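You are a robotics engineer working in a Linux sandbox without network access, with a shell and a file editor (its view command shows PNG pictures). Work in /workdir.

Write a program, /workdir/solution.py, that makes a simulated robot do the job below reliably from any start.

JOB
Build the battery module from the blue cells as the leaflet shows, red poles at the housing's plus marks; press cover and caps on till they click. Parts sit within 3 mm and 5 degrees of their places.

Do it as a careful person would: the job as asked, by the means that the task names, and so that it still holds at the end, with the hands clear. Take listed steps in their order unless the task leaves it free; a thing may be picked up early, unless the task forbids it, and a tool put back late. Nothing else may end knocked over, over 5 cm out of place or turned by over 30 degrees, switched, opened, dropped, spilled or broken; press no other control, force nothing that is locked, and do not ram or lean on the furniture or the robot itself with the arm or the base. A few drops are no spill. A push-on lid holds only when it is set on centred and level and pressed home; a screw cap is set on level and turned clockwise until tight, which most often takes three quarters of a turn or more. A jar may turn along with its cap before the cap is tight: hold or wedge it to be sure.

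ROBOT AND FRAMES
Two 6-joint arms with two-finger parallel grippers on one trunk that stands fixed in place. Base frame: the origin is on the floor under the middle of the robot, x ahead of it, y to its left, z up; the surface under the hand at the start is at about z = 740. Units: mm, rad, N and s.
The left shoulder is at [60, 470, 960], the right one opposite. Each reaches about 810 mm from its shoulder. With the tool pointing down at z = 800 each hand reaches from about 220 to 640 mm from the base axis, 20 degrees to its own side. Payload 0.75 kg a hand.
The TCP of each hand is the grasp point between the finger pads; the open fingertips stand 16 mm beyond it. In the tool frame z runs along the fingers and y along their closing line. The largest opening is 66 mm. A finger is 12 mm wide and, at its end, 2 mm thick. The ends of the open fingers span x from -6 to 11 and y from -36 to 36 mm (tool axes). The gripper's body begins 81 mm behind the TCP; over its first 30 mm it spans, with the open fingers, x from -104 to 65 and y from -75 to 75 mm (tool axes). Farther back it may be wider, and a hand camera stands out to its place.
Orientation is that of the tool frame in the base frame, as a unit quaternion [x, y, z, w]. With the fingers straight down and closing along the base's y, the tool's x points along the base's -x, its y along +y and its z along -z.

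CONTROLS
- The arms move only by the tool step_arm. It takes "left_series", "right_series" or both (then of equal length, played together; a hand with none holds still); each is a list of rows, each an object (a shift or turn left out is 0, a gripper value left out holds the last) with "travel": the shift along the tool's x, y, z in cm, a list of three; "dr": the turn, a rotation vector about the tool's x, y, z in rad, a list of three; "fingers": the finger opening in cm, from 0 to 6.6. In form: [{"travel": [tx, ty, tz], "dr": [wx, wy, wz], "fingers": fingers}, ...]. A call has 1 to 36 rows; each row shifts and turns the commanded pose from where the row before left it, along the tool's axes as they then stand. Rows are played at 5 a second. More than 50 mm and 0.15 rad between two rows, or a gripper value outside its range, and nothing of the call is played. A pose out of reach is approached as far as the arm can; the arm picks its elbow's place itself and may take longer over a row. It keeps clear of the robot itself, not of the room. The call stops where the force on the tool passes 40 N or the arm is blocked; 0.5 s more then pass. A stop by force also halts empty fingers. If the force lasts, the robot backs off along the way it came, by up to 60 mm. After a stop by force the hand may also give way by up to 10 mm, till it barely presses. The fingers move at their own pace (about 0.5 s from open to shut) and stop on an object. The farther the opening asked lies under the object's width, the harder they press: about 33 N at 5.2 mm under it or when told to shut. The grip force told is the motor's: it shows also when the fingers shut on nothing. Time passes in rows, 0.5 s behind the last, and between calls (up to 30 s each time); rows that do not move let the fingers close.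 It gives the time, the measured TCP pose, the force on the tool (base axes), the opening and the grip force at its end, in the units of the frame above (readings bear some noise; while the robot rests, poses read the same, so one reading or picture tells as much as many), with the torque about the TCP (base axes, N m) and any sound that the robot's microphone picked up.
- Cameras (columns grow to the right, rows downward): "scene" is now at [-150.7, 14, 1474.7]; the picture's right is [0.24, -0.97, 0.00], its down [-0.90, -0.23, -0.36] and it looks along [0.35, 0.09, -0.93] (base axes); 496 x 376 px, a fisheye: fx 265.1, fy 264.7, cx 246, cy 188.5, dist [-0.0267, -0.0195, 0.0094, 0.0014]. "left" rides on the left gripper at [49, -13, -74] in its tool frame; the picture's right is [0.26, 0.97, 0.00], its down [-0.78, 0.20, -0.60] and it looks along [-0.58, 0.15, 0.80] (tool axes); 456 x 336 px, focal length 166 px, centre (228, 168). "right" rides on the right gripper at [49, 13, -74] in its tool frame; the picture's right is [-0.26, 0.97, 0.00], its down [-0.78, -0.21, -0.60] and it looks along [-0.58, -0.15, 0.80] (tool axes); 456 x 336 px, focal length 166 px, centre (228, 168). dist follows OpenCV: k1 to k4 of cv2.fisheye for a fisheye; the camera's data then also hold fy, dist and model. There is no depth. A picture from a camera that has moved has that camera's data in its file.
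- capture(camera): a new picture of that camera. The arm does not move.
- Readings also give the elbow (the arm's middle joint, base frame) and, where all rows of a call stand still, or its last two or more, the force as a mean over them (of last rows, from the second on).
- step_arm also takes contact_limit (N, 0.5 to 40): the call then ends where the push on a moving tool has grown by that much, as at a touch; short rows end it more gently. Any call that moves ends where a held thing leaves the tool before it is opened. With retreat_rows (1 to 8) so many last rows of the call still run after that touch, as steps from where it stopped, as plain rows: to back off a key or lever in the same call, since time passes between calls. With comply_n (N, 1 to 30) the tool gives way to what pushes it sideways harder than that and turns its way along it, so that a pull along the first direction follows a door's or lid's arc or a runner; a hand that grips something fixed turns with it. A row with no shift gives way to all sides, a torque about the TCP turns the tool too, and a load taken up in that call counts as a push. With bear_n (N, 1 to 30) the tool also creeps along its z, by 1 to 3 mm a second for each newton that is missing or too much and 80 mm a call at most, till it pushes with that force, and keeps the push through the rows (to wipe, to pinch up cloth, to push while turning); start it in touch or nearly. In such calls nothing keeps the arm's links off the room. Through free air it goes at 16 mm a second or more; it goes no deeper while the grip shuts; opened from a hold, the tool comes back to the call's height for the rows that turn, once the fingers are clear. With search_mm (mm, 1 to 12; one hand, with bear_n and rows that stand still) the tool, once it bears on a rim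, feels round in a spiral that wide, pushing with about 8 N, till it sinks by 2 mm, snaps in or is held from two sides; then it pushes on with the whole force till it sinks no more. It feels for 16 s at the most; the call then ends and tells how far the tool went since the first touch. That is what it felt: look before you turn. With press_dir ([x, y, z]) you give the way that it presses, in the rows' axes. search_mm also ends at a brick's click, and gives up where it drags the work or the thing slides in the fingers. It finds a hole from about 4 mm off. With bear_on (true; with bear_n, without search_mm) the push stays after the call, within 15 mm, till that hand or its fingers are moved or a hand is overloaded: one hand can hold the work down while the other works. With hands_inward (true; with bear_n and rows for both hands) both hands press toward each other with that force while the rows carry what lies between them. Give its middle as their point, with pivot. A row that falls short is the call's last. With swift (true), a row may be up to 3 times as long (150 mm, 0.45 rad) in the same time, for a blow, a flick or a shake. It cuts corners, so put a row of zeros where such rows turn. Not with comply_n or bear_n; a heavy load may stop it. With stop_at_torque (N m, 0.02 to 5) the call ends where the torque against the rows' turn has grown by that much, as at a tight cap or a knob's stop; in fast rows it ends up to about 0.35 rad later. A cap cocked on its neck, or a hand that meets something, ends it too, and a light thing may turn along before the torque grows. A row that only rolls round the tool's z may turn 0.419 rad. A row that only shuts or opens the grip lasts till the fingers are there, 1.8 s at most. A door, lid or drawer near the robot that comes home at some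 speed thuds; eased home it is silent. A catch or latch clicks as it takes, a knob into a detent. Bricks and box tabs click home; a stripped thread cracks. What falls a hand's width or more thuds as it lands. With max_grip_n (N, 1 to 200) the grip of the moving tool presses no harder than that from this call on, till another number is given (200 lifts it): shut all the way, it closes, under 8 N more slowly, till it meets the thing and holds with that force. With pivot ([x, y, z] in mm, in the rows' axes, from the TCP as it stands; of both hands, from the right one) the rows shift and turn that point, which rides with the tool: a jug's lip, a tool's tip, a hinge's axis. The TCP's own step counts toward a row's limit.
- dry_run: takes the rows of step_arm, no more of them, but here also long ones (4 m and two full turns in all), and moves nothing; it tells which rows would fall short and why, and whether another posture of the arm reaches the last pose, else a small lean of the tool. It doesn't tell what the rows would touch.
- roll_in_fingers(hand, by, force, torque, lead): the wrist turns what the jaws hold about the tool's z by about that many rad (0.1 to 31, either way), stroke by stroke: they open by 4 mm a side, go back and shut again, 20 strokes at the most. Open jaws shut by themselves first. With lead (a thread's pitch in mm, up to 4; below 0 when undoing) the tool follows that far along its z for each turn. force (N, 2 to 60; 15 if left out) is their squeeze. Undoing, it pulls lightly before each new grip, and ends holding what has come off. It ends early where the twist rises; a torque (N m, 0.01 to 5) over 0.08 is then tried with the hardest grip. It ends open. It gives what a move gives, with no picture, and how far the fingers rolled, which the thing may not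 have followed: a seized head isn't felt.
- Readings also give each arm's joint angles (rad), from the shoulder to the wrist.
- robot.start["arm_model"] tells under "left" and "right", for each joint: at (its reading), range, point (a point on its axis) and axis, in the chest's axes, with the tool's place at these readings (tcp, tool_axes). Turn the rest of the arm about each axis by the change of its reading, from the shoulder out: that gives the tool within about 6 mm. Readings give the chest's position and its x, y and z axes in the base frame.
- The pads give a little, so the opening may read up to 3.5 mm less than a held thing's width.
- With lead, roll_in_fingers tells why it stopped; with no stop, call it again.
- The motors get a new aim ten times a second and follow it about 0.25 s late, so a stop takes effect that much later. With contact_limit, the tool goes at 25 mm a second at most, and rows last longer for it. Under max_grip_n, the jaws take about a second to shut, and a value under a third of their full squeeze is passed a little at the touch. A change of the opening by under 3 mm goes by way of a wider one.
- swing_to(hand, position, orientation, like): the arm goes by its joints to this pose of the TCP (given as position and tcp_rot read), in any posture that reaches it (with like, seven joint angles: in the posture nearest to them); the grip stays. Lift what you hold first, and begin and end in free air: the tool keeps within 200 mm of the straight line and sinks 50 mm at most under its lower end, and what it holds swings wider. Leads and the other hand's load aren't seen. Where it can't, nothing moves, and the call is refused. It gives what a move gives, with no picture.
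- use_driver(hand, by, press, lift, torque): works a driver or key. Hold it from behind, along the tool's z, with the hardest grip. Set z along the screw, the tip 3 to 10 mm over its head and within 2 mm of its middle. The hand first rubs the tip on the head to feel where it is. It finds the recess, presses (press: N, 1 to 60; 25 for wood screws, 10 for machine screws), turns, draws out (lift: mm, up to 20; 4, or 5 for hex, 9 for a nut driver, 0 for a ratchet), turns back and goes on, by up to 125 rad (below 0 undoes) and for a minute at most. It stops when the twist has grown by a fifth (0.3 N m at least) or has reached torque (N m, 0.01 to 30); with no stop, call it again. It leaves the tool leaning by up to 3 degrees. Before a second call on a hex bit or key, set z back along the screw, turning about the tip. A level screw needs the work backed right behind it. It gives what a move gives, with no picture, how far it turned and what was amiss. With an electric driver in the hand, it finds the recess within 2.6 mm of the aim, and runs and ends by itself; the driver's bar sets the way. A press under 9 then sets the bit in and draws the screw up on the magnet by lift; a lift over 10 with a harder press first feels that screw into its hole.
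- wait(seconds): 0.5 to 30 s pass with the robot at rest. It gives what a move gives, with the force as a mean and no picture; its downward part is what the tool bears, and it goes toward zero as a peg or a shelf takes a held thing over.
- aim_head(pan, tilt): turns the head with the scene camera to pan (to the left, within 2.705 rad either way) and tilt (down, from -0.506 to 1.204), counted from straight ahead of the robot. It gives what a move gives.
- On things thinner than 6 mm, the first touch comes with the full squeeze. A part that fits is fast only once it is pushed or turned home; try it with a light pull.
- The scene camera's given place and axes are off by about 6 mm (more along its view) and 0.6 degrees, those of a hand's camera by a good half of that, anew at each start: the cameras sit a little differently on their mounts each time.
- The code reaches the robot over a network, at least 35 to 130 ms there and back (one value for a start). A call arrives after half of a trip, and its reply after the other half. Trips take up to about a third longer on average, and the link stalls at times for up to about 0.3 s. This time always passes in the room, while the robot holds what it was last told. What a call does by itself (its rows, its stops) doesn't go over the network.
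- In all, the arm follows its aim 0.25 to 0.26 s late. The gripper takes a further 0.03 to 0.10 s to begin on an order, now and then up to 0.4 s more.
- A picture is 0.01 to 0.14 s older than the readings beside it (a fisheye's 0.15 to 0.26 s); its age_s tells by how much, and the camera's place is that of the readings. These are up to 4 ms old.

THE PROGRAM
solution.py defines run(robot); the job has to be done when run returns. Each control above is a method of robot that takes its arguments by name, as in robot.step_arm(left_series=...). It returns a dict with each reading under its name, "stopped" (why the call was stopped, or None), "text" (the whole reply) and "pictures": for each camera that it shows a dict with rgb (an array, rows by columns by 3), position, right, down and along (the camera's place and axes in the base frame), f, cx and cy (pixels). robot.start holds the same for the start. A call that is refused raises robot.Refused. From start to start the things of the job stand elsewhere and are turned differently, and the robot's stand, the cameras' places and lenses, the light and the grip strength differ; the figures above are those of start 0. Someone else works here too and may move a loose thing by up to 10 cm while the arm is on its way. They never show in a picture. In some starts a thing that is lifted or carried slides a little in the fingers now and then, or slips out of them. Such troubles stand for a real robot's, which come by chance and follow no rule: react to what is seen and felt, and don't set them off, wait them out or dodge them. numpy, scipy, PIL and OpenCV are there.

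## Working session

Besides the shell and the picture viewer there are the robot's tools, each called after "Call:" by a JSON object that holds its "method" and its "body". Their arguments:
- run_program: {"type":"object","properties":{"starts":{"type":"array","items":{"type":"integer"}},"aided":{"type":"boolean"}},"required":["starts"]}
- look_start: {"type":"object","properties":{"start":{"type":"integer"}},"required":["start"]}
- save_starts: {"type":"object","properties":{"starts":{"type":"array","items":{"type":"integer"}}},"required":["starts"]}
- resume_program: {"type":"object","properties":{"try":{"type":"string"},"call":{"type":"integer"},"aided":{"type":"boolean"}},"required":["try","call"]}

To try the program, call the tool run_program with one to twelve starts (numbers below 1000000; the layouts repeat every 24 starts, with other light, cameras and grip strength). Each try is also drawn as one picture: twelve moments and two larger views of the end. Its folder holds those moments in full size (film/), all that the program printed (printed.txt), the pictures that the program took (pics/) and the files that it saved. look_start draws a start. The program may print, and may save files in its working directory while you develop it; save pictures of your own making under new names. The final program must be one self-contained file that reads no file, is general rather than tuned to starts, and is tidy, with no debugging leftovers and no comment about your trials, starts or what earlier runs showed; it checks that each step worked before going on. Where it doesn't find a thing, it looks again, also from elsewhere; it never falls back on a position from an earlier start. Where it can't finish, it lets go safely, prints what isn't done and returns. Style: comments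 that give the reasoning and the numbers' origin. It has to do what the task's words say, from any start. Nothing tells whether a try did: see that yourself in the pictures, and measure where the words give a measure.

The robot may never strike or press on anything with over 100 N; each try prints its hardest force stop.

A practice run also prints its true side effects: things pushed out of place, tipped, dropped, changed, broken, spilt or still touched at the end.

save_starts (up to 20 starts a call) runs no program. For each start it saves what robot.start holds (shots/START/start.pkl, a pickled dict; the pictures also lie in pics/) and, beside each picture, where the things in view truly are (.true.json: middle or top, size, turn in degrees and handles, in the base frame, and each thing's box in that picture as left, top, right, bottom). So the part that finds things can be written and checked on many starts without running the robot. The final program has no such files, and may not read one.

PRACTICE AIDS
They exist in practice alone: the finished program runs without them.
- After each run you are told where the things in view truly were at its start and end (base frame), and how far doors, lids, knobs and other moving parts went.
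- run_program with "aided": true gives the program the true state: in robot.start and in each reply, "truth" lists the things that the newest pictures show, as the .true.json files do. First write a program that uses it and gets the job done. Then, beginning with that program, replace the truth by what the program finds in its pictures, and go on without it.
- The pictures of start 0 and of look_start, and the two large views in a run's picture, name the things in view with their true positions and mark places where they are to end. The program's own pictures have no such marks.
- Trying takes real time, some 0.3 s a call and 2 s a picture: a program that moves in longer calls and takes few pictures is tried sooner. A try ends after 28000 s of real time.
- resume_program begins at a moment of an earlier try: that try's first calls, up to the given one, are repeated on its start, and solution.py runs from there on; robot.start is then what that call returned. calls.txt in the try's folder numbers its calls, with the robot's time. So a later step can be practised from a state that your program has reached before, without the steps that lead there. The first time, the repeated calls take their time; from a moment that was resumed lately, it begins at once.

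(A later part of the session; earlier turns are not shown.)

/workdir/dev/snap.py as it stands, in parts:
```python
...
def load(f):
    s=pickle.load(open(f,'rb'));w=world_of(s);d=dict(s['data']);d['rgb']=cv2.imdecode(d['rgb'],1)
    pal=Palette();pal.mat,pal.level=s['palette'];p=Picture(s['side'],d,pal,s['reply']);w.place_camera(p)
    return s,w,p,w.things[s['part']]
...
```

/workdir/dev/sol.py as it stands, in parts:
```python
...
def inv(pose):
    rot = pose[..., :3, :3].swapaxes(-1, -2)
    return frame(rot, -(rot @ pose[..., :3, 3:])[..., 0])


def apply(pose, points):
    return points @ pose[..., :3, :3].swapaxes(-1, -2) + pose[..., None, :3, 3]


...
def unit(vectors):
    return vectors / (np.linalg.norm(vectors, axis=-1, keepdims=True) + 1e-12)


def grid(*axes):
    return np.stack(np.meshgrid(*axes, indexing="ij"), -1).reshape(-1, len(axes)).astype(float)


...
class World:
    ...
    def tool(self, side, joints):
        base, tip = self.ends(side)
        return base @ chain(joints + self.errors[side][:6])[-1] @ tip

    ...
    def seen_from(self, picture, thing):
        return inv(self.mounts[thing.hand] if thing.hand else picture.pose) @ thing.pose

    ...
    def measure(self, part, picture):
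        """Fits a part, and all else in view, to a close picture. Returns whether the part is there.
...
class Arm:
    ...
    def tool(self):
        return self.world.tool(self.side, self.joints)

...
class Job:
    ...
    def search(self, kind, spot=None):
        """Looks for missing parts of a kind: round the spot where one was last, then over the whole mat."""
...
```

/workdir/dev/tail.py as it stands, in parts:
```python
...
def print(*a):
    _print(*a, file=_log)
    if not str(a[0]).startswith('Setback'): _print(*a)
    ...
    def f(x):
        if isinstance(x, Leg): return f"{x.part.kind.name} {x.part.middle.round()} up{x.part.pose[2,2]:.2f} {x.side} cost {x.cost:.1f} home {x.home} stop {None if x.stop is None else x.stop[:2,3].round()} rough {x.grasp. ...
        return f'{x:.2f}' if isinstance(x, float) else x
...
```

Call:
{"method": "run_program", "body": {"starts": [248,264,265,266,267,268,269,270,271,272,273,274], "aided": true}}

```text
start 248: the program ran to its end; ended at 828 s after 341 calls; force stops 0; side effects: none; picture: runs/025_start248/film.png
truly, at the start (base frame, mm): blue cell middle [325.0, 216.0, 791.0], turned 25.0 degrees; blue cell middle [445.0, 396.0, 797.0], turned 66.0 degrees; blue cell middle [396.0, 532.0, 791.0], turned 118.0 degrees; blue cell middle [608.0, 154.0, 791.0], turned -89.0 degrees; blue cell middle [559.0, 391.0, 797.0], turned 72.0 degrees; blue cell middle [614.0, 460.0, 791.0], turned 21.0 degrees; busbar carrier middle [331.0, -33.0, 749.0], turned 89.0 degrees; copper strap middle [383.0, -207.0, 745.0], turned 1.0 degrees; copper strap middle [388.0, -23.0, 745.0], turned 59.0 degrees; copper strap middle [561.0, -230.0, 745.0], turned 167.0 degrees; copper strap middle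 [372.0, -279.0, 745.0], turned -62.0 degrees; silver strap middle [317.0, -196.0, 745.0], turned -166.0 degrees; silver strap middle [414.0, -386.0, 745.0], turned -43.0 degrees; busbar cover middle [467.0, -197.0, 748.0], turned -85.0 degrees; red pole cap middle [329.0, 112.0, 750.0], turned -124.0 degrees; black pole cap middle [628.0, 206.0, 750.0], turned -49.0 degrees
truly, at the end (base frame, mm): blue cell middle [485.0, 35.0, 801.0], turned 90.0 degrees; blue cell middle [485.0, 65.0, 801.0], turned -89.0 degrees; blue cell middle [485.0, 5.0, 801.0], turned -90.0 degrees; blue cell middle [485.0, -25.0, 801.0], turned 90.0 degrees; blue cell middle [485.0, 95.0, 801.0], turned 91.0 degrees; blue cell middle [486.0, 125.0, 801.0], turned -90.0 degrees; busbar carrier middle [485.0, 50.0, 849.0], turned -90.0 degrees; silver strap middle [468.0, -40.0, 850.0], turned 92.0 degrees; busbar cover middle [485.0, 50.0, 852.0], turned -90.0 degrees; black pole cap middle [468.0, -55.0, 857.0], turned -78.0 degrees; mica strip middle [340.0, 765.0, 751.0], turned -89.0 degrees; mica strip middle [425.0, 765.0, 751.0], turned -89.0 degrees
The module is built.

start 264: the program ran to its end; ended at 771 s after 329 calls; force stops 0; side effects: none; picture: runs/025_start264/film.png
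truly, at the start (base frame, mm): blue cell middle [395.0, 269.0, 794.0], turned -140.0 degrees; blue cell middle [400.0, 365.0, 797.0], turned 28.0 degrees; blue cell middle [345.0, 490.0, 797.0], turned 90.0 degrees; blue cell middle [529.0, 227.0, 791.0], turned -114.0 degrees; blue cell middle [485.0, 405.0, 797.0], turned 90.0 degrees; blue cell middle [637.0, 462.0, 791.0], turned -175.0 degrees; busbar carrier middle [474.0, -289.0, 760.0], turned -9.0 degrees; copper strap middle [419.0, -342.0, 745.0], turned -74.0 degrees; copper strap middle [450.0, -103.0, 745.0], turned -71.0 degrees; copper strap middle [295.0, 60.0, 745.0], turned 172.0 degrees; copper strap middle [291.0, 20.0, 745.0], turned 158.0 degrees; copper strap middle [320.0, 233.0, 745.0], turned -69.0 degrees; silver strap middle [347.0, -30.0, 745.0], turned -95.0 degrees; silver strap middle [580.0, 55.0, 745.0], turned 95.0 degrees; busbar cover middle [274.0, -326.0, 748.0], turned 98.0 degrees; red pole cap middle [524.0, 114.0, 750.0], turned 73.0 degrees
truly, at the end (base frame, mm): blue cell middle [436.0, 25.0, 801.0], turned 90.0 degrees; blue cell middle [436.0, 115.0, 801.0], turned -90.0 degrees; blue cell middle [435.0, 175.0, 801.0], turned -90.0 degrees; blue cell middle [436.0, 56.0, 801.0], turned -90.0 degrees; blue cell middle [435.0, 146.0, 801.0], turned 90.0 degrees; blue cell middle [435.0, 86.0, 801.0], turned 90.0 degrees; busbar carrier middle [436.0, 101.0, 849.0], turned -89.0 degrees; copper strap middle [451.0, 161.0, 850.0], turned 90.0 degrees; silver strap middle [419.0, 190.0, 850.0], turned 91.0 degrees; busbar cover middle [436.0, 101.0, 852.0], turned 91.0 degrees; red pole cap middle [418.0, 205.0, 857.0], turned 100.0 degrees; mica strip middle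 [290.0, 815.0, 751.0], turned -89.0 degrees; mica strip middle [375.0, 815.0, 751.0], turned -90.0 degrees
The module is built.

start 265: the program ran to its end; ended at 908 s after 372 calls; force stops 0; side effects: none; picture: runs/025_start265/film.png
truly, at the start (base frame, mm): blue cell middle [454.0, 276.0, 797.0], turned -160.0 degrees; blue cell middle [397.0, 396.0, 797.0], turned -86.0 degrees; blue cell middle [432.0, 531.0, 753.0], turned -78.0 degrees; blue cell middle [648.0, 301.0, 791.0], turned -141.0 degrees; blue cell middle [535.0, 355.0, 797.0], turned 90.0 degrees; blue cell middle [653.0, 405.0, 791.0], turned -125.0 degrees; busbar carrier middle [577.0, -250.0, 761.0], turned -90.0 degrees; copper strap middle [318.0, -85.0, 745.0], turned 5.0 degrees; copper strap middle [397.0, -357.0, 745.0], turned -14.0 degrees; copper strap middle [360.0, -120.0, 745.0], turned -5.0 degrees; silver strap middle [337.0, 156.0, 745.0], turned 91.0 degrees; silver strap middle [607.0, 203.0, 745.0], turned 67.0 degrees; busbar cover middle [438.0, -245.0, 748.0], turned -170.0 degrees; red pole cap middle [301.0, 295.0, 750.0], turned 83.0 degrees; black pole cap middle [331.0, -13.0, 750.0], turned 115.0 degrees; module housing middle [485.0, 50.0, 793.0], turned -90.0 degrees
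truly, at the end (base frame, mm): blue cell middle [486.0, 65.0, 801.0], turned -90.0 degrees; blue cell middle [486.0, 4.0, 801.0], turned -90.0 degrees; blue cell middle [485.0, -26.0, 801.0], turned 90.0 degrees; blue cell middle [486.0, 34.0, 801.0], turned 90.0 degrees; blue cell middle [486.0, 124.0, 801.0], turned -90.0 degrees; blue cell middle [486.0, 94.0, 801.0], turned 90.0 degrees; busbar carrier middle [485.0, 48.0, 849.0], turned -90.0 degrees; silver strap middle [470.0, 139.0, 850.0], turned -91.0 degrees; busbar cover middle [485.0, 48.0, 852.0], turned 90.0 degrees; red pole cap middle [470.0, 154.0, 857.0], turned -164.0 degrees; mica strip middle [340.0, 765.0, 751.0], turned -89.0 degrees; mica strip middle [425.0, 765.0, 751.0], turned -90.0 degrees
The module is built.

start 266: the program ran to its end; ended at 887 s after 370 calls; force stops 0; side effects: none; picture: runs/025_start266/film.png
truly, at the start (base frame, mm): blue cell middle [395.0, 170.0, 797.0], turned -90.0 degrees; blue cell middle [395.0, 255.0, 797.0], turned -90.0 degrees; blue cell middle [410.0, 433.0, 753.0], turned 72.0 degrees; blue cell middle [637.0, 221.0, 791.0], turned 44.0 degrees; blue cell middle [535.0, 255.0, 797.0], turned 90.0 degrees; blue cell middle [642.0, 327.0, 753.0], turned 16.0 degrees; busbar carrier middle [346.0, -142.0, 751.0], turned -92.0 degrees; copper strap middle [345.0, -441.0, 745.0], turned 105.0 degrees; copper strap middle [634.0, -376.0, 745.0], turned 76.0 degrees; copper strap middle [387.0, -165.0, 745.0], turned -170.0 degrees; copper strap middle [339.0, -12.0, 745.0], turned 49.0 degrees; silver strap middle [480.0, -206.0, 745.0], turned -159.0 degrees; silver strap middle [391.0, -103.0, 745.0], turned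 -67.0 degrees; busbar cover middle [490.0, -377.0, 748.0], turned -79.0 degrees; red pole cap middle [276.0, -231.0, 750.0], turned -84.0 degrees; black pole cap middle [596.0, -208.0, 750.0], turned -33.0 degrees
truly, at the end (base frame, mm): blue cell middle [485.0, 26.0, 801.0], turned -91.0 degrees; blue cell middle [486.0, -35.0, 801.0], turned -90.0 degrees; blue cell middle [486.0, -5.0, 801.0], turned 90.0 degrees; blue cell middle [485.0, -64.0, 801.0], turned 90.0 degrees; blue cell middle [485.0, -94.0, 801.0], turned -90.0 degrees; blue cell middle [485.0, -124.0, 801.0], turned 90.0 degrees; busbar carrier middle [485.0, -50.0, 849.0], turned -90.0 degrees; copper strap middle [501.0, -49.0, 850.0], turned -91.0 degrees; copper strap middle [501.0, -110.0, 850.0], turned 90.0 degrees; silver strap middle [469.0, 41.0, 850.0], turned 89.0 degrees; busbar cover middle [485.0, -50.0, 852.0], turned -90.0 degrees; mica strip middle [340.0, 665.0, 751.0], turned -89.0 degrees; mica strip middle [425.0, 665.0, 751.0], turned -90.0 degrees; end block middle [340.0, 840.0, 756.0], turned -90.0 degrees
The module is built.

start 267: the program ran to its end; ended at 884 s after 364 calls; force stops 0; side effects: none; picture: runs/025_start267/film.png
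truly, at the start (base frame, mm): blue cell middle [352.0, 292.0, 791.0], turned 132.0 degrees; blue cell middle [395.0, 455.0, 797.0], turned -90.0 degrees; blue cell middle [322.0, 602.0, 791.0], turned -141.0 degrees; blue cell middle [602.0, 336.0, 791.0], turned -34.0 degrees; blue cell middle [477.0, 423.0, 797.0], turned -63.0 degrees; blue cell middle [653.0, 535.0, 791.0], turned 112.0 degrees; busbar carrier middle [581.0, -122.0, 761.0], turned 83.0 degrees; copper strap middle [616.0, 152.0, 745.0], turned 92.0 degrees; copper strap middle [328.0, 35.0, 745.0], turned 33.0 degrees; copper strap middle [339.0, -144.0, 745.0], turned -62.0 degrees; copper strap middle [544.0, -116.0, 745.0], turned -81.0 degrees; silver strap middle [358.0, -79.0, 745.0], turned -50.0 degrees; busbar cover middle [464.0, -119.0, 748.0], turned -83.0 degrees; black pole cap middle [607.0, 250.0, 750.0], turned 33.0 degrees; module housing middle [485.0, 150.0, 793.0], turned -90.0 degrees
truly, at the end (base frame, mm): blue cell middle [485.0, 165.0, 801.0], turned -90.0 degrees; blue cell middle [485.0, 195.0, 801.0], turned 90.0 degrees; blue cell middle [485.0, 105.0, 801.0], turned -90.0 degrees; blue cell middle [485.0, 135.0, 801.0], turned 90.0 degrees; blue cell middle [486.0, 225.0, 801.0], turned -90.0 degrees; blue cell middle [485.0, 75.0, 801.0], turned 90.0 degrees; busbar carrier middle [485.0, 150.0, 849.0], turned -90.0 degrees; silver strap middle [469.0, 59.0, 850.0], turned -89.0 degrees; busbar cover middle [485.0, 150.0, 852.0], turned -90.0 degrees; black pole cap middle [470.0, 45.0, 857.0], turned 41.0 degrees
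The module is built.

start 268: the program ran to its end; ended at 826 s after 322 calls; force stops 0; side effects: none; picture: runs/025_start268/film.png
truly, at the start (base frame, mm): blue cell middle [345.0, 220.0, 797.0], turned -90.0 degrees; blue cell middle [360.0, 270.0, 797.0], turned -99.0 degrees; blue cell middle [407.0, 456.0, 791.0], turned 139.0 degrees; blue cell middle [485.0, 220.0, 797.0], turned -90.0 degrees; blue cell middle [586.0, 285.0, 791.0], turned 51.0 degrees; blue cell middle [581.0, 416.0, 791.0], turned -33.0 degrees; busbar carrier middle [411.0, -397.0, 756.0], turned 178.0 degrees; copper strap middle [252.0, -353.0, 745.0], turned 70.0 degrees; copper strap middle [303.0, -153.0, 745.0], turned 42.0 degrees; copper strap middle [308.0, -248.0, 745.0], turned 111.0 degrees; copper strap middle [332.0, -79.0, 745.0], turned -141.0 degrees; copper strap middle [264.0, -54.0, 745.0], turned -78.0 degrees; silver strap middle [318.0, 123.0, 745.0], turned 149.0 degrees; silver strap middle [324.0, 17.0, 745.0], turned -16.0 degrees; busbar cover middle [395.0, -254.0, 748.0], turned 88.0 degrees; black pole cap middle [326.0, 80.0, 750.0], turned 76.0 degrees
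truly, at the end (base frame, mm): blue cell middle [435.0, -15.0, 801.0], turned 90.0 degrees; blue cell middle [435.0, 45.0, 801.0], turned 90.0 degrees; blue cell middle [435.0, 75.0, 801.0], turned -90.0 degrees; blue cell middle [436.0, -45.0, 801.0], turned -90.0 degrees; blue cell middle [435.0, 15.0, 801.0], turned -90.0 degrees; blue cell middle [436.0, -75.0, 801.0], turned 90.0 degrees; busbar carrier middle [434.0, 0.0, 849.0], turned -90.0 degrees; copper strap middle [420.0, 30.0, 850.0], turned -89.0 degrees; copper strap middle [450.0, 59.0, 850.0], turned 88.0 degrees; silver strap middle [419.0, 90.0, 850.0], turned 92.0 degrees; silver strap middle [420.0, -90.0, 850.0], turned -91.0 degrees; busbar cover middle [434.0, 0.0, 852.0], turned 90.0 degrees; black pole cap middle [419.0, -105.0, 857.0], turned 131.0 degrees; mica strip middle [290.0, 715.0, 751.0], turned -89.0 degrees; mica strip middle [375.0, 715.0, 751.0], turned -90.0 degrees; mica strip middle [460.0, 715.0, 751.0], turned -89.0 degrees
The module is built.

start 269: the program ran to its end; ended at 934 s after 378 calls; force stops 0; side effects: none; picture: runs/025_start269/film.png
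truly, at the start (base frame, mm): blue cell middle [341.0, 2.0, 791.0], turned 98.0 degrees; blue cell middle [395.0, 255.0, 797.0], turned -90.0 degrees; blue cell middle [483.0, 214.0, 797.0], turned -59.0 degrees; blue cell middle [648.0, 164.0, 791.0], turned 112.0 degrees; blue cell middle [573.0, 292.0, 797.0], turned -153.0 degrees; blue cell middle [555.0, 426.0, 753.0], turned -136.0 degrees; busbar carrier middle [577.0, -350.0, 761.0], turned -90.0 degrees; copper strap middle [457.0, -285.0, 745.0], turned -97.0 degrees; copper strap middle [379.0, -208.0, 745.0], turned 70.0 degrees; copper strap middle [311.0, -75.0, 745.0], turned 119.0 degrees; copper strap middle [368.0, -462.0, 745.0], turned 52.0 degrees; silver strap middle [397.0, -34.0, 745.0], turned 82.0 degrees; silver strap middle [381.0, -119.0, 745.0], turned 64.0 degrees; busbar cover middle [313.0, -286.0, 748.0], turned -91.0 degrees; red pole cap middle [609.0, -52.0, 750.0], turned -88.0 degrees; black pole cap middle [293.0, 182.0, 750.0], turned 128.0 degrees
truly, at the end (base frame, mm): blue cell middle [486.0, -94.0, 801.0], turned -90.0 degrees; blue cell middle [485.0, -34.0, 801.0], turned -90.0 degrees; blue cell middle [485.0, 25.0, 801.0], turned -90.0 degrees; blue cell middle [486.0, -64.0, 801.0], turned 90.0 degrees; blue cell middle [485.0, -5.0, 801.0], turned 90.0 degrees; blue cell middle [485.0, -125.0, 801.0], turned 90.0 degrees; busbar carrier middle [485.0, -50.0, 849.0], turned -91.0 degrees; copper strap middle [501.0, -110.0, 850.0], turned 88.0 degrees; copper strap middle [470.0, -20.0, 850.0], turned -89.0 degrees; copper strap middle [501.0, -50.0, 850.0], turned -89.0 degrees; copper strap middle [502.0, 10.0, 850.0], turned -90.0 degrees; silver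 strap middle [470.0, 40.0, 850.0], turned 90.0 degrees; silver strap middle [469.0, -140.0, 850.0], turned 90.0 degrees; busbar cover middle [485.0, -50.0, 852.0], turned 90.0 degrees; red pole cap middle [470.0, 55.0, 857.0], turned -77.0 degrees; mica strip middle [340.0, 665.0, 751.0], turned -89.0 degrees
The module is built.

start 270: the program ran to its end; ended at 1001 s after 405 calls; force stops 0; side effects: none; picture: runs/025_start270/film.png
truly, at the start (base frame, mm): blue cell middle [331.0, 212.0, 791.0], turned 58.0 degrees; blue cell middle [282.0, 392.0, 753.0], turned 20.0 degrees; blue cell middle [536.0, 527.0, 791.0], turned -99.0 degrees; blue cell middle [502.0, 214.0, 797.0], turned -143.0 degrees; blue cell middle [458.0, 290.0, 797.0], turned -92.0 degrees; blue cell middle [613.0, 419.0, 791.0], turned -80.0 degrees; busbar carrier middle [595.0, -54.0, 756.0], turned 95.0 degrees; copper strap middle [409.0, -269.0, 745.0], turned -155.0 degrees; copper strap middle [414.0, -195.0, 745.0], turned -105.0 degrees; copper strap middle [371.0, 19.0, 745.0], turned 53.0 degrees; copper strap middle [340.0, -225.0, 745.0], turned -49.0 degrees; silver strap middle [310.0, 73.0, 745.0], turned -102.0 degrees; silver strap middle [377.0, -92.0, 745.0], turned -15.0 degrees; busbar cover middle [502.0, -211.0, 748.0], turned 92.0 degrees; red pole cap middle [733.0, 331.0, 750.0], turned 67.0 degrees; black pole cap middle [382.0, -37.0, 750.0], turned -92.0 degrees
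truly, at the end (base frame, mm): blue cell middle [485.0, 125.0, 801.0], turned -89.0 degrees; blue cell middle [485.0, 35.0, 801.0], turned 90.0 degrees; blue cell middle [485.0, 65.0, 801.0], turned -90.0 degrees; blue cell middle [485.0, -24.0, 801.0], turned 90.0 degrees; blue cell middle [485.0, 95.0, 801.0], turned 90.0 degrees; blue cell middle [486.0, 5.0, 801.0], turned -90.0 degrees; busbar carrier middle [485.0, 49.0, 849.0], turned -90.0 degrees; copper strap middle [501.0, 110.0, 850.0], turned -90.0 degrees; silver strap middle [470.0, 139.0, 850.0], turned -88.0 degrees; busbar cover middle [485.0, 49.0, 852.0], turned 91.0 degrees; red pole cap middle [468.0, 154.0, 857.0], turned 4.0 degrees; black pole cap middle [470.0, -56.0, 857.0], turned 24.0 degrees; mica strip middle [340.0, 765.0, 751.0], turned -89.0 degrees; mica strip middle [425.0, 765.0, 751.0], turned -89.0 degrees
The module is built.

start 271: the program ran to its end; ended at 1074 s after 407 calls; force stops 0; side effects: none; picture: runs/025_start271/film.png
truly, at the start (base frame, mm): blue cell middle [245.0, 228.0, 753.0], turned -85.0 degrees; blue cell middle [395.0, 267.0, 797.0], turned -45.0 degrees; blue cell middle [375.0, 470.0, 791.0], turned 74.0 degrees; blue cell middle [592.0, 161.0, 753.0], turned 170.0 degrees; blue cell middle [639.0, 227.0, 791.0], turned -3.0 degrees; blue cell middle [589.0, 341.0, 791.0], turned 98.0 degrees; busbar carrier middle [554.0, -83.0, 749.0], turned 89.0 degrees; copper strap middle [298.0, -265.0, 745.0], turned -73.0 degrees; copper strap middle [602.0, -336.0, 745.0], turned 129.0 degrees; copper strap middle [292.0, -382.0, 745.0], turned 39.0 degrees; copper strap middle [479.0, -255.0, 745.0], turned 78.0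 degrees; copper strap middle [282.0, -154.0, 745.0], turned 180.0 degrees; silver strap middle [525.0, 91.0, 745.0], turned -86.0 degrees; silver strap middle [447.0, -380.0, 745.0], turned -162.0 degrees; busbar cover middle [404.0, -247.0, 748.0], turned -76.0 degrees; red pole cap middle [341.0, 153.0, 750.0], turned 178.0 degrees
truly, at the end (base frame, mm): blue cell middle [435.0, -16.0, 801.0], turned 91.0 degrees; blue cell middle [435.0, 44.0, 801.0], turned 90.0 degrees; blue cell middle [435.0, 75.0, 801.0], turned -90.0 degrees; blue cell middle [435.0, -76.0, 801.0], turned 90.0 degrees; blue cell middle [436.0, 14.0, 801.0], turned -90.0 degrees; blue cell middle [435.0, -46.0, 801.0], turned -90.0 degrees; busbar carrier middle [435.0, 0.0, 849.0], turned -91.0 degrees; silver strap middle [420.0, 90.0, 850.0], turned 87.0 degrees; busbar cover middle [435.0, 0.0, 852.0], turned 89.0 degrees; red pole cap middle [421.0, 105.0, 857.0], turned 76.0 degrees; black pole cap middle [417.0, -105.0, 857.0], turned 136.0 degrees; mica strip middle [290.0, 715.0, 751.0], turned -89.0 degrees; mica strip middle [375.0, 715.0, 751.0], turned -90.0 degrees; mica strip middle [460.0, 715.0, 751.0], turned -89.0 degrees
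The module is built.

start 272: the program ran to its end; ended at 970 s after 382 calls; force stops 0; side effects: none; picture: runs/025_start272/film.png
truly, at the start (base frame, mm): blue cell middle [325.0, 216.0, 791.0], turned 25.0 degrees; blue cell middle [445.0, 396.0, 797.0], turned 66.0 degrees; blue cell middle [396.0, 532.0, 791.0], turned 118.0 degrees; blue cell middle [608.0, 154.0, 791.0], turned -89.0 degrees; blue cell middle [559.0, 391.0, 797.0], turned 72.0 degrees; blue cell middle [614.0, 459.0, 791.0], turned 21.0 degrees; busbar carrier middle [331.0, -33.0, 749.0], turned 89.0 degrees; copper strap middle [383.0, -207.0, 745.0], turned 1.0 degrees; copper strap middle [388.0, -23.0, 745.0], turned 59.0 degrees; copper strap middle [561.0, -231.0, 745.0], turned 167.0 degrees; copper strap middle [372.0, -279.0, 745.0], turned -62.0 degrees; copper strap middle [499.0, -346.0, 745.0], turned -137.0 degrees; silver strap middle [317.0, -196.0, 745.0], turned -166.0 degrees; silver strap middle [414.0, -386.0, 745.0], turned -43.0 degrees; busbar cover middle [467.0, -197.0, 748.0], turned -85.0 degrees; red pole cap middle [329.0, 112.0, 750.0], turned -124.0 degrees
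truly, at the end (base frame, mm): blue cell middle [485.0, 35.0, 801.0], turned 90.0 degrees; blue cell middle [485.0, 65.0, 801.0], turned -90.0 degrees; blue cell middle [485.0, 95.0, 801.0], turned 90.0 degrees; blue cell middle [486.0, -24.0, 801.0], turned 90.0 degrees; blue cell middle [485.0, 6.0, 801.0], turned -90.0 degrees; blue cell middle [484.0, 125.0, 801.0], turned -90.0 degrees; busbar carrier middle [484.0, 51.0, 849.0], turned -90.0 degrees; silver strap middle [469.0, -39.0, 850.0], turned -91.0 degrees; busbar cover middle [484.0, 51.0, 852.0], turned -90.0 degrees; black pole cap middle [469.0, -55.0, 857.0], turned -76.0 degrees; mica strip middle [340.0, 765.0, 751.0], turned -89.0 degrees; mica strip middle [425.0, 765.0, 751.0], turned -90.0 degrees
The module is built.

start 273: the program ran to its end; ended at 1024 s after 397 calls; force stops 0; side effects: none; picture: runs/025_start273/film.png
truly, at the start (base frame, mm): blue cell middle [467.0, 276.0, 797.0], turned -175.0 degrees; blue cell middle [395.0, 255.0, 797.0], turned -90.0 degrees; blue cell middle [394.0, 438.0, 753.0], turned 94.0 degrees; blue cell middle [589.0, 60.0, 791.0], turned 47.0 degrees; blue cell middle [701.0, 251.0, 791.0], turned -167.0 degrees; blue cell middle [632.0, 342.0, 791.0], turned -79.0 degrees; busbar carrier middle [593.0, -257.0, 761.0], turned -84.0 degrees; copper strap middle [606.0, -15.0, 745.0], turned 105.0 degrees; copper strap middle [397.0, -122.0, 745.0], turned -119.0 degrees; copper strap middle [551.0, -201.0, 745.0], turned 59.0 degrees; copper strap middle [333.0, 23.0, 745.0], turned 77.0 degrees; copper strap middle [325.0, -220.0, 745.0], turned 151.0 degrees; silver strap middle [307.0, -124.0, 745.0], turned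 141.0 degrees; silver strap middle [336.0, -56.0, 745.0], turned 28.0 degrees; busbar cover middle [391.0, -387.0, 748.0], turned 85.0 degrees; red pole cap middle [299.0, 203.0, 750.0], turned 62.0 degrees
truly, at the end (base frame, mm): blue cell middle [486.0, 25.0, 801.0], turned -90.0 degrees; blue cell middle [486.0, -95.0, 801.0], turned -90.0 degrees; blue cell middle [486.0, -65.0, 801.0], turned 90.0 degrees; blue cell middle [486.0, -125.0, 801.0], turned 90.0 degrees; blue cell middle [486.0, -5.0, 801.0], turned 90.0 degrees; blue cell middle [486.0, -35.0, 801.0], turned -90.0 degrees; busbar carrier middle [487.0, -50.0, 849.0], turned -90.0 degrees; silver strap middle [470.0, -139.0, 850.0], turned 90.0 degrees; busbar cover middle [487.0, -50.0, 852.0], turned -90.0 degrees; black pole cap middle [471.0, -155.0, 857.0], turned -103.0 degrees; mica strip middle [340.0, 665.0, 751.0], turned -89.0 degrees; mica strip middle [425.0, 665.0, 751.0], turned -90.0 degrees; end block middle [340.0, 840.0, 756.0], turned -90.0 degrees; mica strip middle [510.0, 665.0, 751.0], turned -89.0 degrees
The module is built.

start 274: the program ran to its end; ended at 1131 s after 447 calls; force stops 0; side effects: none; picture: runs/025_start274/film.png
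truly, at the start (base frame, mm): blue cell middle [428.0, 253.0, 797.0], turned -84.0 degrees; blue cell middle [515.0, 298.0, 797.0], turned 110.0 degrees; blue cell middle [453.0, 501.0, 791.0], turned 156.0 degrees; blue cell middle [687.0, 193.0, 753.0], turned -171.0 degrees; blue cell middle [683.0, 297.0, 791.0], turned 176.0 degrees; blue cell middle [598.0, 479.0, 753.0], turned -79.0 degrees; busbar carrier middle [398.0, -275.0, 749.0], turned -162.0 degrees; copper strap middle [434.0, -450.0, 745.0], turned -41.0 degrees; copper strap middle [403.0, -74.0, 745.0], turned -88.0 degrees; copper strap middle [451.0, -96.0, 745.0], turned -73.0 degrees; copper strap middle [589.0, -248.0, 745.0], turned 22.0 degrees; copper strap middle [373.0, -408.0, 745.0], turned 88.0 degrees; silver strap middle [551.0, -187.0, 745.0], turned 85.0 degrees; silver strap middle [444.0, -325.0, 745.0], turned 95.0 degrees; busbar cover middle [663.0, -97.0, 748.0], turned 85.0 degrees; red pole cap middle [411.0, 24.0, 750.0], turned -144.0 degrees
truly, at the end (base frame, mm): blue cell middle [536.0, -45.0, 801.0], turned -90.0 degrees; blue cell middle [535.0, 45.0, 801.0], turned 90.0 degrees; blue cell middle [536.0, 75.0, 801.0], turned -90.0 degrees; blue cell middle [535.0, -75.0, 801.0], turned 90.0 degrees; blue cell middle [535.0, -15.0, 801.0], turned 90.0 degrees; blue cell middle [536.0, 15.0, 801.0], turned -90.0 degrees; busbar carrier middle [536.0, 0.0, 849.0], turned -91.0 degrees; busbar cover middle [536.0, 0.0, 852.0], turned -91.0 degrees; black pole cap middle [518.0, -105.0, 857.0], turned -176.0 degrees; mica strip middle [390.0, 715.0, 751.0], turned -89.0 degrees; mica strip middle [475.0, 715.0, 751.0], turned -89.0 degrees
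The module is built.
```

```bash
cd /workdir; cat /tmp/reg.txt | grep -v "^$" | awk '{print}' | cut -c1-150 | grep -v "ok 17" | head -60; for d in runs/025*; do echo "$d $(grep -c Setback $d/trace.txt) $(grep END $d/trace.txt)"; grep Setback $d/trace.txt | cut -c10-70 | sed 's/^/      /'; done
```

```text
runs/025_start248 0 END cpu 133 calls 341
runs/025_start264 0 END cpu 132 calls 329
runs/025_start265 0 END cpu 148 calls 372
runs/025_start266 0 END cpu 157 calls 370
runs/025_start267 1 END cpu 150 calls 364
      the silver strap doesn't sit in the hand as it should
runs/025_start268 1 END cpu 136 calls 322
      the carrier does not sit in its place
runs/025_start269 1 END cpu 155 calls 378
      the copper strap does not sit in its place
runs/025_start270 3 END cpu 162 calls 405
      stopped in row 17 (left hand): the held thing left the tool; 
      the cell does not sit in its place
      the copper strap is not where it was
runs/025_start271 2 END cpu 163 calls 407
      the cell does not sit in its place
      the cover is not where it was
runs/025_start272 4 END cpu 155 calls 382
      the cell is not where it was
      stopped in row 7 (left hand): the held thing left the tool; t
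      stopped in row 7 (left hand): the held thing left the tool; t
      the cell does not sit in its place
runs/025_start273 2 END cpu 171 calls 397
      the copper strap does not sit in its place
      the black cap is not where it was
runs/025_start274 1 END cpu 179 calls 447
      the copper strap is not where it was
```

```bash
cd /workdir; ls runs/023_start248/pics/*.png | wc -l; python3 - <<'E'
import glob,cv2,numpy as np
fs=sorted(glob.glob('/workdir/runs/023_start248/pics/*.png'),key=lambda f:int(f.split('/')[-1].split('_')[0]))
print([f.split('/')[-1][:-4] for f in fs[-60:]])
E
tail -150 runs/023_start248/calls.txt | cut -c1-100 | grep -n -i -E "snap|click|search|thud" | head; cat /tmp/o1 /tmp/o2 | cut -c1-130 | head -20
```

```text
187
['400_left', '402_left', '406_left', '408_left', '410_left', '412_left', '415_left', '418_left', '422_left', '425_left', '428_left', '431_left', '434_left', '439_left', '444_left', '447_left', '449_left', '452_left', '455_left', '457_left', '461_left', '463_left', '467_left', '469_left', '474_left', '477_left', '481_left', '485_right', '494_right', '496_right', '505_right', '509_left', '512_left', '514_left', '518_left', '522_left', '524_left', '528_left', '532_right', '537_right', '540_right', '544_right', '546_right', '551_right', '553_right', '555_right', '557_right', '560_right', '565_right', '568_right', '571_right', '574_right', '578_right', '582_right', '586_right', '590_right', '592_right', '596_right', '599_right', '605_right']
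016_start104 32s n=17  92 med 0.5 minq 0.56  
016_start105 49s n=17  09 med 0.6 minq 0.57  
016_start106 53s n=17  10 med 0.6 minq 0.59  
016_start107 389s n=17  11 med 0.5 minq 0.62  
016_start108 218s n=17  98 med 0.6 minq 0.60  
016_start109 157s n=17  98 med 0.4 minq 0.44  
018_start120 136s n=17  98 med 0.6 minq 0.54  
018_start121 119s n=17  00 med 0.6 minq 0.48  
018_start122 105s n=17  14 med 0.6 minq 0.51  
018_start123 80s n=17  08 med 0.6 minq 0.66  
018_start128 48s n=17  98 med 0.5 minq 0.73  
018_start131 48s n=17  08 med 0.5 minq 0.60  
018_start133 46s n=17  00 med 0.5 minq 0.46  
018_start134 54s n=17  07 med 0.7 minq 0.55  
020_start168 32s n=17  01 med 0.6 minq 0.59  
020_start169 45s n=17  98 med 0.5 minq 0.55  
020_start170 56s n=17  17 med 0.5 minq 0.45 late [('red cap', [276.0, -230.0, 750.0], np.float64(0.45))]
020_start171 382s n=17  10 med 0.6 minq 0.59  
020_start173 222s n=17  02 med 0.5 minq 0.50  
020_start178 131s n=17  15 med 0.7 minq 0.67  
```

```bash
cd /workdir; python3 - <<'E'
import glob,cv2,numpy as np
fs=sorted(glob.glob('/workdir/runs/023_start248/pics/*.png'),key=lambda f:int(f.split('/')[-1].split('_')[0]))
sel=[f for f in fs if 428<=int(f.split('/')[-1].split('_')[0])<=605]
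sel=sel[:42]
ims=[]
for f in sel:
    im=cv2.resize(cv2.imread(f)[20:300,68:388],(256,224),interpolation=cv2.INTER_AREA);cv2.putText(im,f.split('/')[-1][:5],(3,16),0,.55,(0,0,255),2);ims.append(im)
while len(ims)%7: ims.append(ims[0]*0)
cv2.imwrite('/tmp/m.png',np.vstack([np.hstack(ims[i:i+7]) for i in range(0,len(ims),7)]))
E
sed -n 425,470p runs/023_start248/calls.txt | cut -c1-150
```

```text
425 1062.0 s capture
426 1068.3 s step_arm
427 1072.9 s step_arm
428 1073.0 s capture
429 1075.8 s step_arm
430 1077.6 s step_arm
431 1079.6 s step_arm
432 1079.7 s capture
433 1087.4 s step_arm
434 1094.0 s step_arm
435 1100.4 s step_arm
436 1100.5 s capture
437 1103.3 s step_arm
438 1104.5 s step_arm
439 1105.7 s step_arm
440 1107.7 s step_arm
441 1108.8 s step_arm
442 1114.0 s step_arm
443 1118.8 s step_arm
444 1118.9 s capture
445 1122.0 s step_arm
446 1122.1 s capture
447 1125.0 s step_arm
448 1127.5 s step_arm
449 1130.1 s step_arm
450 1131.3 s step_arm
451 1132.5 s step_arm
452 1134.4 s step_arm
453 1139.3 s step_arm
454 1143.7 s step_arm
455 1143.8 s capture
456 1149.1 s step_arm
457 1153.7 s step_arm
458 1158.5 s step_arm
459 1158.6 s capture
460 1163.4 s step_arm
461 1168.0 s step_arm
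462 1168.1 s capture
463 1171.5 s step_arm
464 1171.6 s capture
465 1196.6 s step_arm
466 1201.8 s step_arm
467 1201.9 s capture
468 1204.7 s step_arm
469 1205.9 s step_arm
470 1207.9 s step_arm
```

View /tmp/m.png

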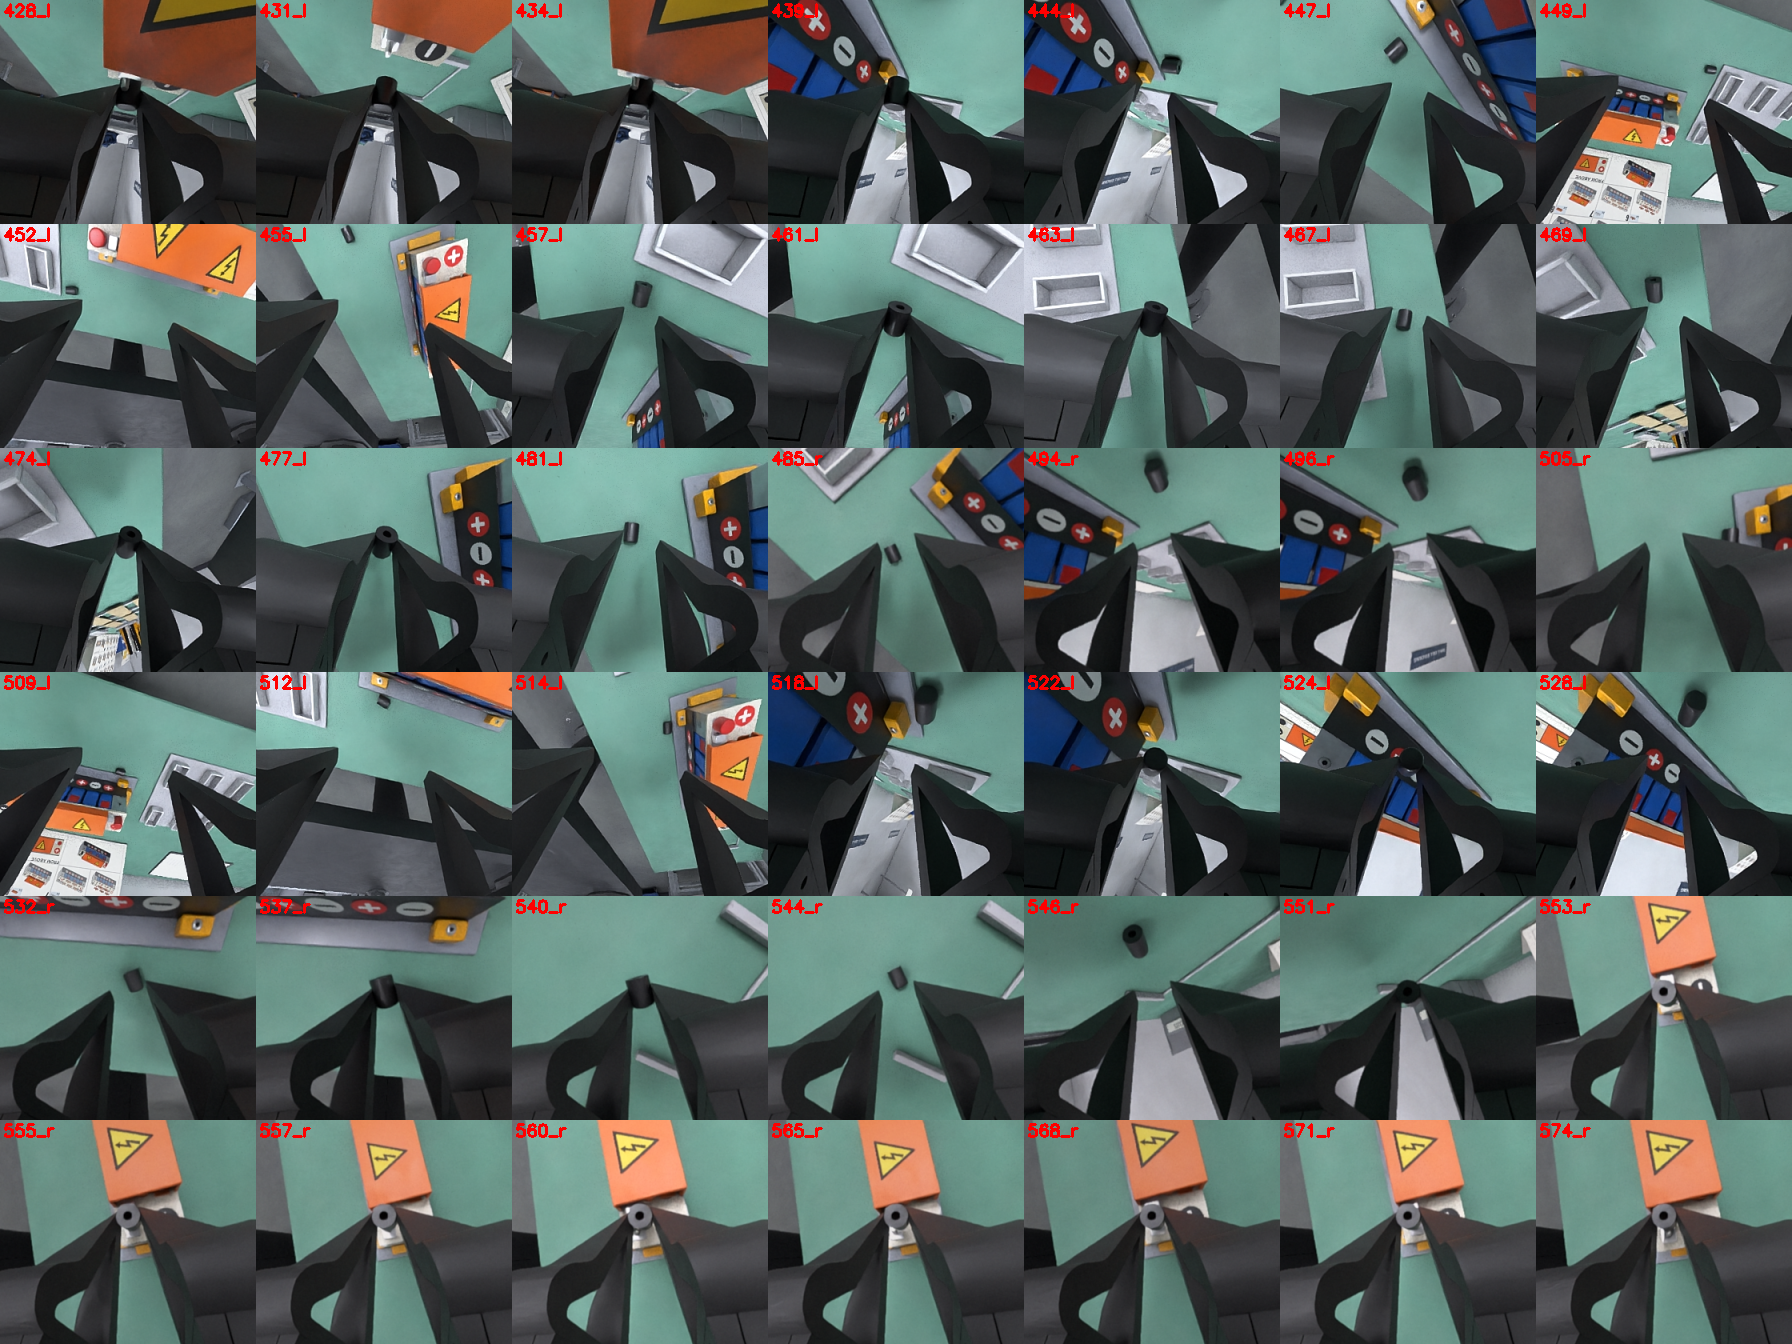

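```bash
cd /workdir; python3 - <<'E'
import glob,cv2,numpy as np
fs=sorted(glob.glob('/workdir/runs/023_start248/pics/*.png'),key=lambda f:int(f.split('/')[-1].split('_')[0]))
sel=[f for f in fs if 390<=int(f.split('/')[-1].split('_')[0])<=434]
sel=sel[-15:]
ims=[]
for f in sel:
    im=cv2.resize(cv2.imread(f)[60:200,158:298],(350,350),interpolation=cv2.INTER_CUBIC);im=(255*(im/255.)**.7).astype(np.uint8);cv2.putText(im,f.split('/')[-1][:5],(3,16),0,.55,(0,0,255),2);ims.append(im)
while len(ims)%5: ims.append(ims[0]*0)
cv2.imwrite('/tmp/m.png',np.vstack([np.hstack(ims[i:i+5]) for i in range(0,len(ims),5)]))
E
grep -n "cap_solids" -A8 src/b_shapes.py | head -50
```

```text
158:def cap_solids(paint):
159-    return [(disc(0, 0, 7.6, (0, 19.6), 16), paint)]
160-
161-
162-def tray_solids():
163-    solids = [(grid(both(114.4), both(114.4), (0, 6)), GREY)]
164-    for x, y, sign in grid((-85, 0, 85), both(70), both(1)):
165-        solids += [(grid((x + sign * 14, x + sign * 17), (y - 33, y + 33), (5, 25.7)), GREY),
166-                   (grid((x - 17, x + 17), (y + sign * 30, y + sign * 33), (5, 25.7)), GREY)]
--
238:RED_CAP = Kind("red cap", Shape(cap_solids(RED)), RED, tipped(X, 0, 90), holes=np.array([10 * Z]))
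239:BLACK_CAP = Kind("black cap", Shape(cap_solids(BLACK)), BLACK, tipped(X, 0, 90), holes=np.array([10 * Z]))
240-FIXTURES = (HOUSING, TRAY, RACK, LEAFLET, BIN, CLIPBOARD)
241-PARTS = (CELL, CARRIER, COVER, COPPER_STRAP, RED_CAP, SILVER_STRAP, BLACK_CAP)
242-SMALL = (COPPER_STRAP, SILVER_STRAP, RED_CAP, BLACK_CAP)
```

View /tmp/m.png

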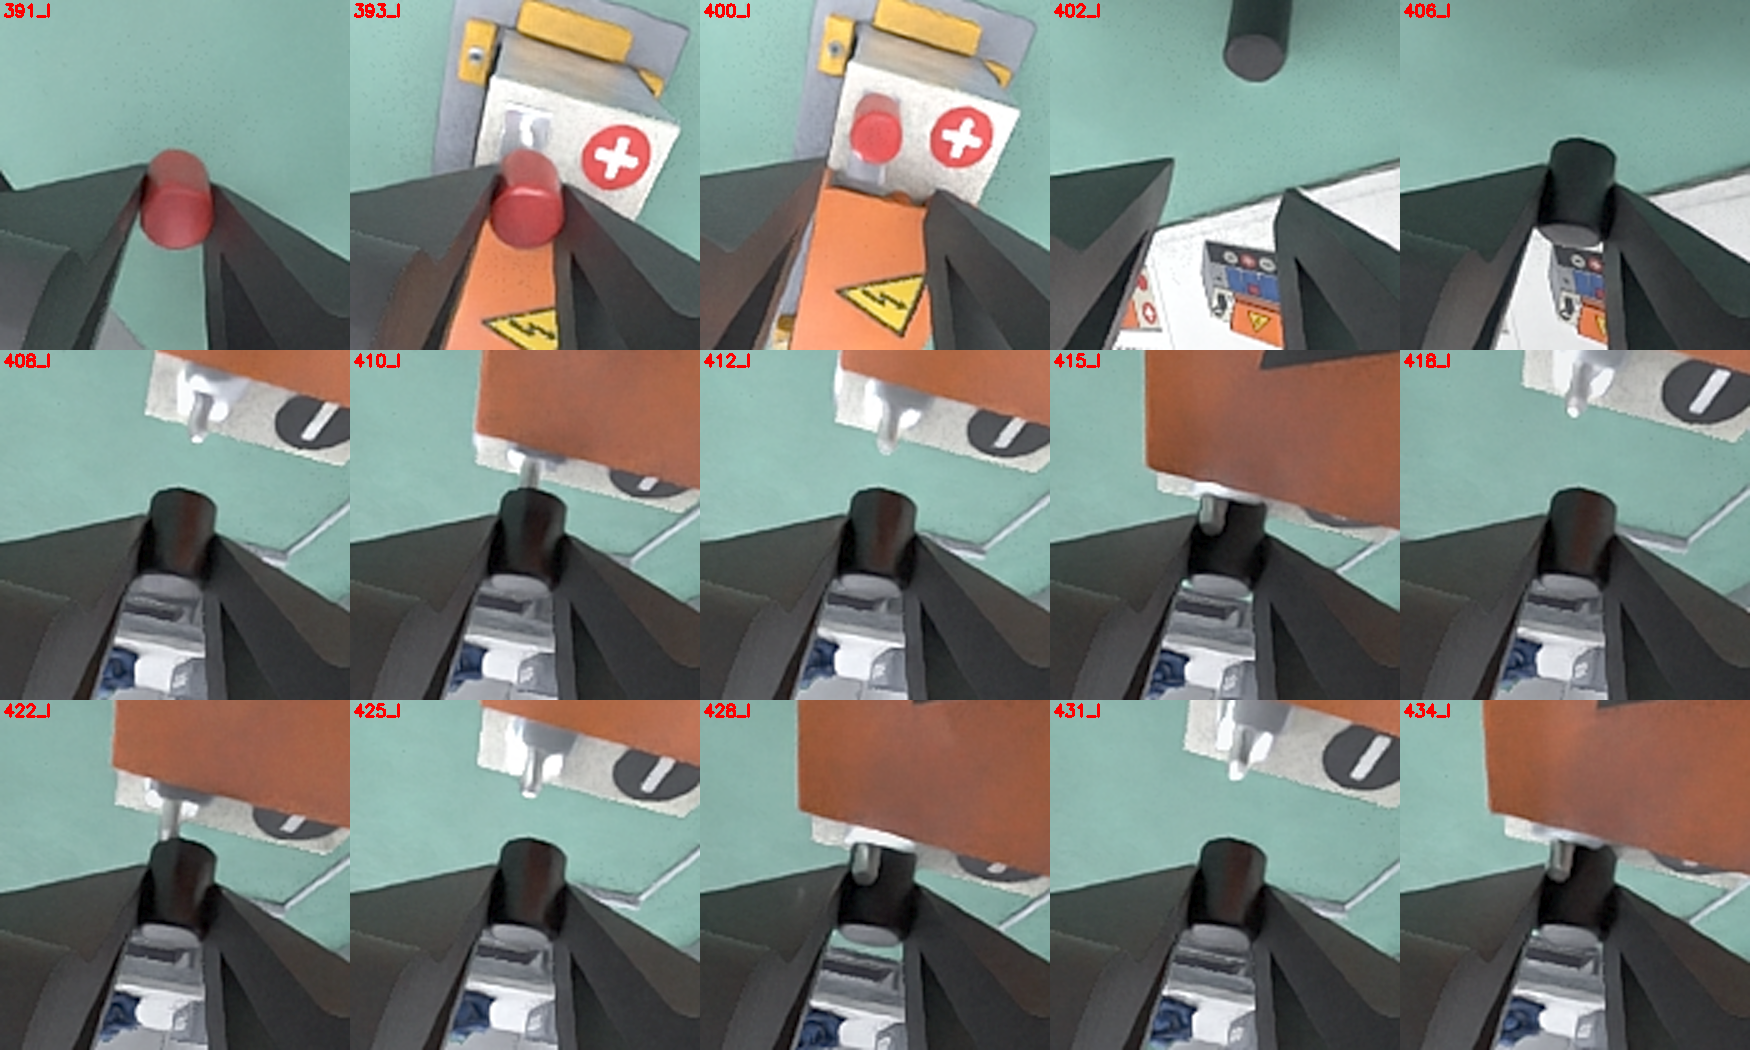

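```bash
cd /workdir/dev; export OMP_NUM_THREADS=1; cat > t37.py <<'E'
from snap import *
import re,os
rows=[]
for tr in sorted(glob.glob('/workdir/runs/01[6-9]*/trace.txt')+glob.glob('/workdir/runs/02*/trace.txt')):
    for l in open(tr):
        m=re.search(r'look#(\d+) (red|black) cap held=(\w+) ok=True.*tilt (\d+)',l)
        if m and os.path.exists(tr[:-9]+'snap%03d.pkl'%int(m[1])):
            try:
                s,w,p,c=load(tr[:-9]+'snap%03d.pkl'%int(m[1]))
                if not w.measure(c,p): continue
            except Exception as e: continue
            rows.append(dict(run=tr[14:26],n=int(m[1]),kind=m[2],held=m[3]=='True',tilt=int(m[4]),up=(w.tool(p.camera,p.joints)@c.pose if c.hand else c.pose)[2,2],pose=w.seen_from(p,c),rgb=p.rgb,focal=p.focal,centre=p.centre))
pickle.dump(rows,open('/tmp/caps.pkl','wb'));print(len(rows))
E
time python3 t37.py; cat /tmp/reg.txt | awk '{print}' | grep -v "n=17.*minq 0.[4-9][0-9]  $" | cut -c1-200; wc -l /tmp/o1 /tmp/o2
```

```text
677
  23 /tmp/o1
  25 /tmp/o2
  48 total
real	5m46.197s
user	3m41.909s
sys	0m0.802s
```

```bash
cd /workdir/dev; export OMP_NUM_THREADS=1; cat > t38.py <<'E'
from snap import *
R=pickle.load(open('/tmp/caps.pkl','rb'))
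def contrast(r):
    pose=r['pose'];eye=inv(pose)[:3,3];top=eye[2]>10;end=19.6*top*Z
    facing=abs(unit(eye-end)[2]);dist=np.linalg.norm(eye-end)
    grey=cv2.GaussianBlur(r['rgb'].astype(np.float32).mean(2),(0,0),.7)
    a=np.arange(12)*np.pi/6;ring=np.c_[np.cos(a),np.sin(a),0*a]
    proj=lambda P:(lambda q:(q[...,:2]/q[...,2:]*r['focal']+r['centre']).astype(np.float32))(apply(pose,P))
    best=[]
    for off in grid((-1,0,1),(-1,0,1),[0]):
        u=proj(np.r_[end+off+ring*1,end+off+ring*4.8])[None]
        v=cv2.remap(grey,u,None,cv2.INTER_LINEAR)[0]
        best.append((np.sort(v[12:])[2]+5)/(v[:12].mean()+5))
    g=grid(np.arange(-10,10,.25),np.arange(-10,10,.25),[0])+end
    im=cv2.remap(r['rgb'],proj(g).reshape(80,80,2),None,cv2.INTER_CUBIC)
    return top,facing,dist,max(best),im
for r in R: r['top'],r['facing'],r['dist'],r['c'],r['im']=contrast(r)
S=sorted([r for r in R if r['facing']>.3],key=lambda r:-r['c'])
print(len(S),np.percentile([r['c'] for r in S],[5,50,80,90,95,99]).round(2).tolist())
def tile(r):
    im=np.vstack([(255*(r['im']/255.)**.6).astype(np.uint8),np.zeros((40,80,3),np.uint8)])
    cv2.putText(im,f"{r['c']:.2f} {'T' if r['top'] else 'B'}{r['tilt']}",(0,93),0,.42,(255,255,255),1);cv2.putText(im,f"f{r['facing']:.1f} d{r['dist']:.0f}",(0,110),0,.42,(255,255,0),1);return im
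T=[tile(r) for r in S[:40]]+[tile(r) for r in S[40:] if r['tilt']>20 or not r['top']][:60]
while len(T)%20:T.append(T[0]*0)
cv2.imwrite('/tmp/m.png',np.vstack([np.hstack(T[i:i+20]) for i in range(0,len(T),20)])[...,::-1])
E
python3 t38.py
```

```text
660 [0.74, 0.93, 0.97, 0.99, 1.0, 1.02]
```

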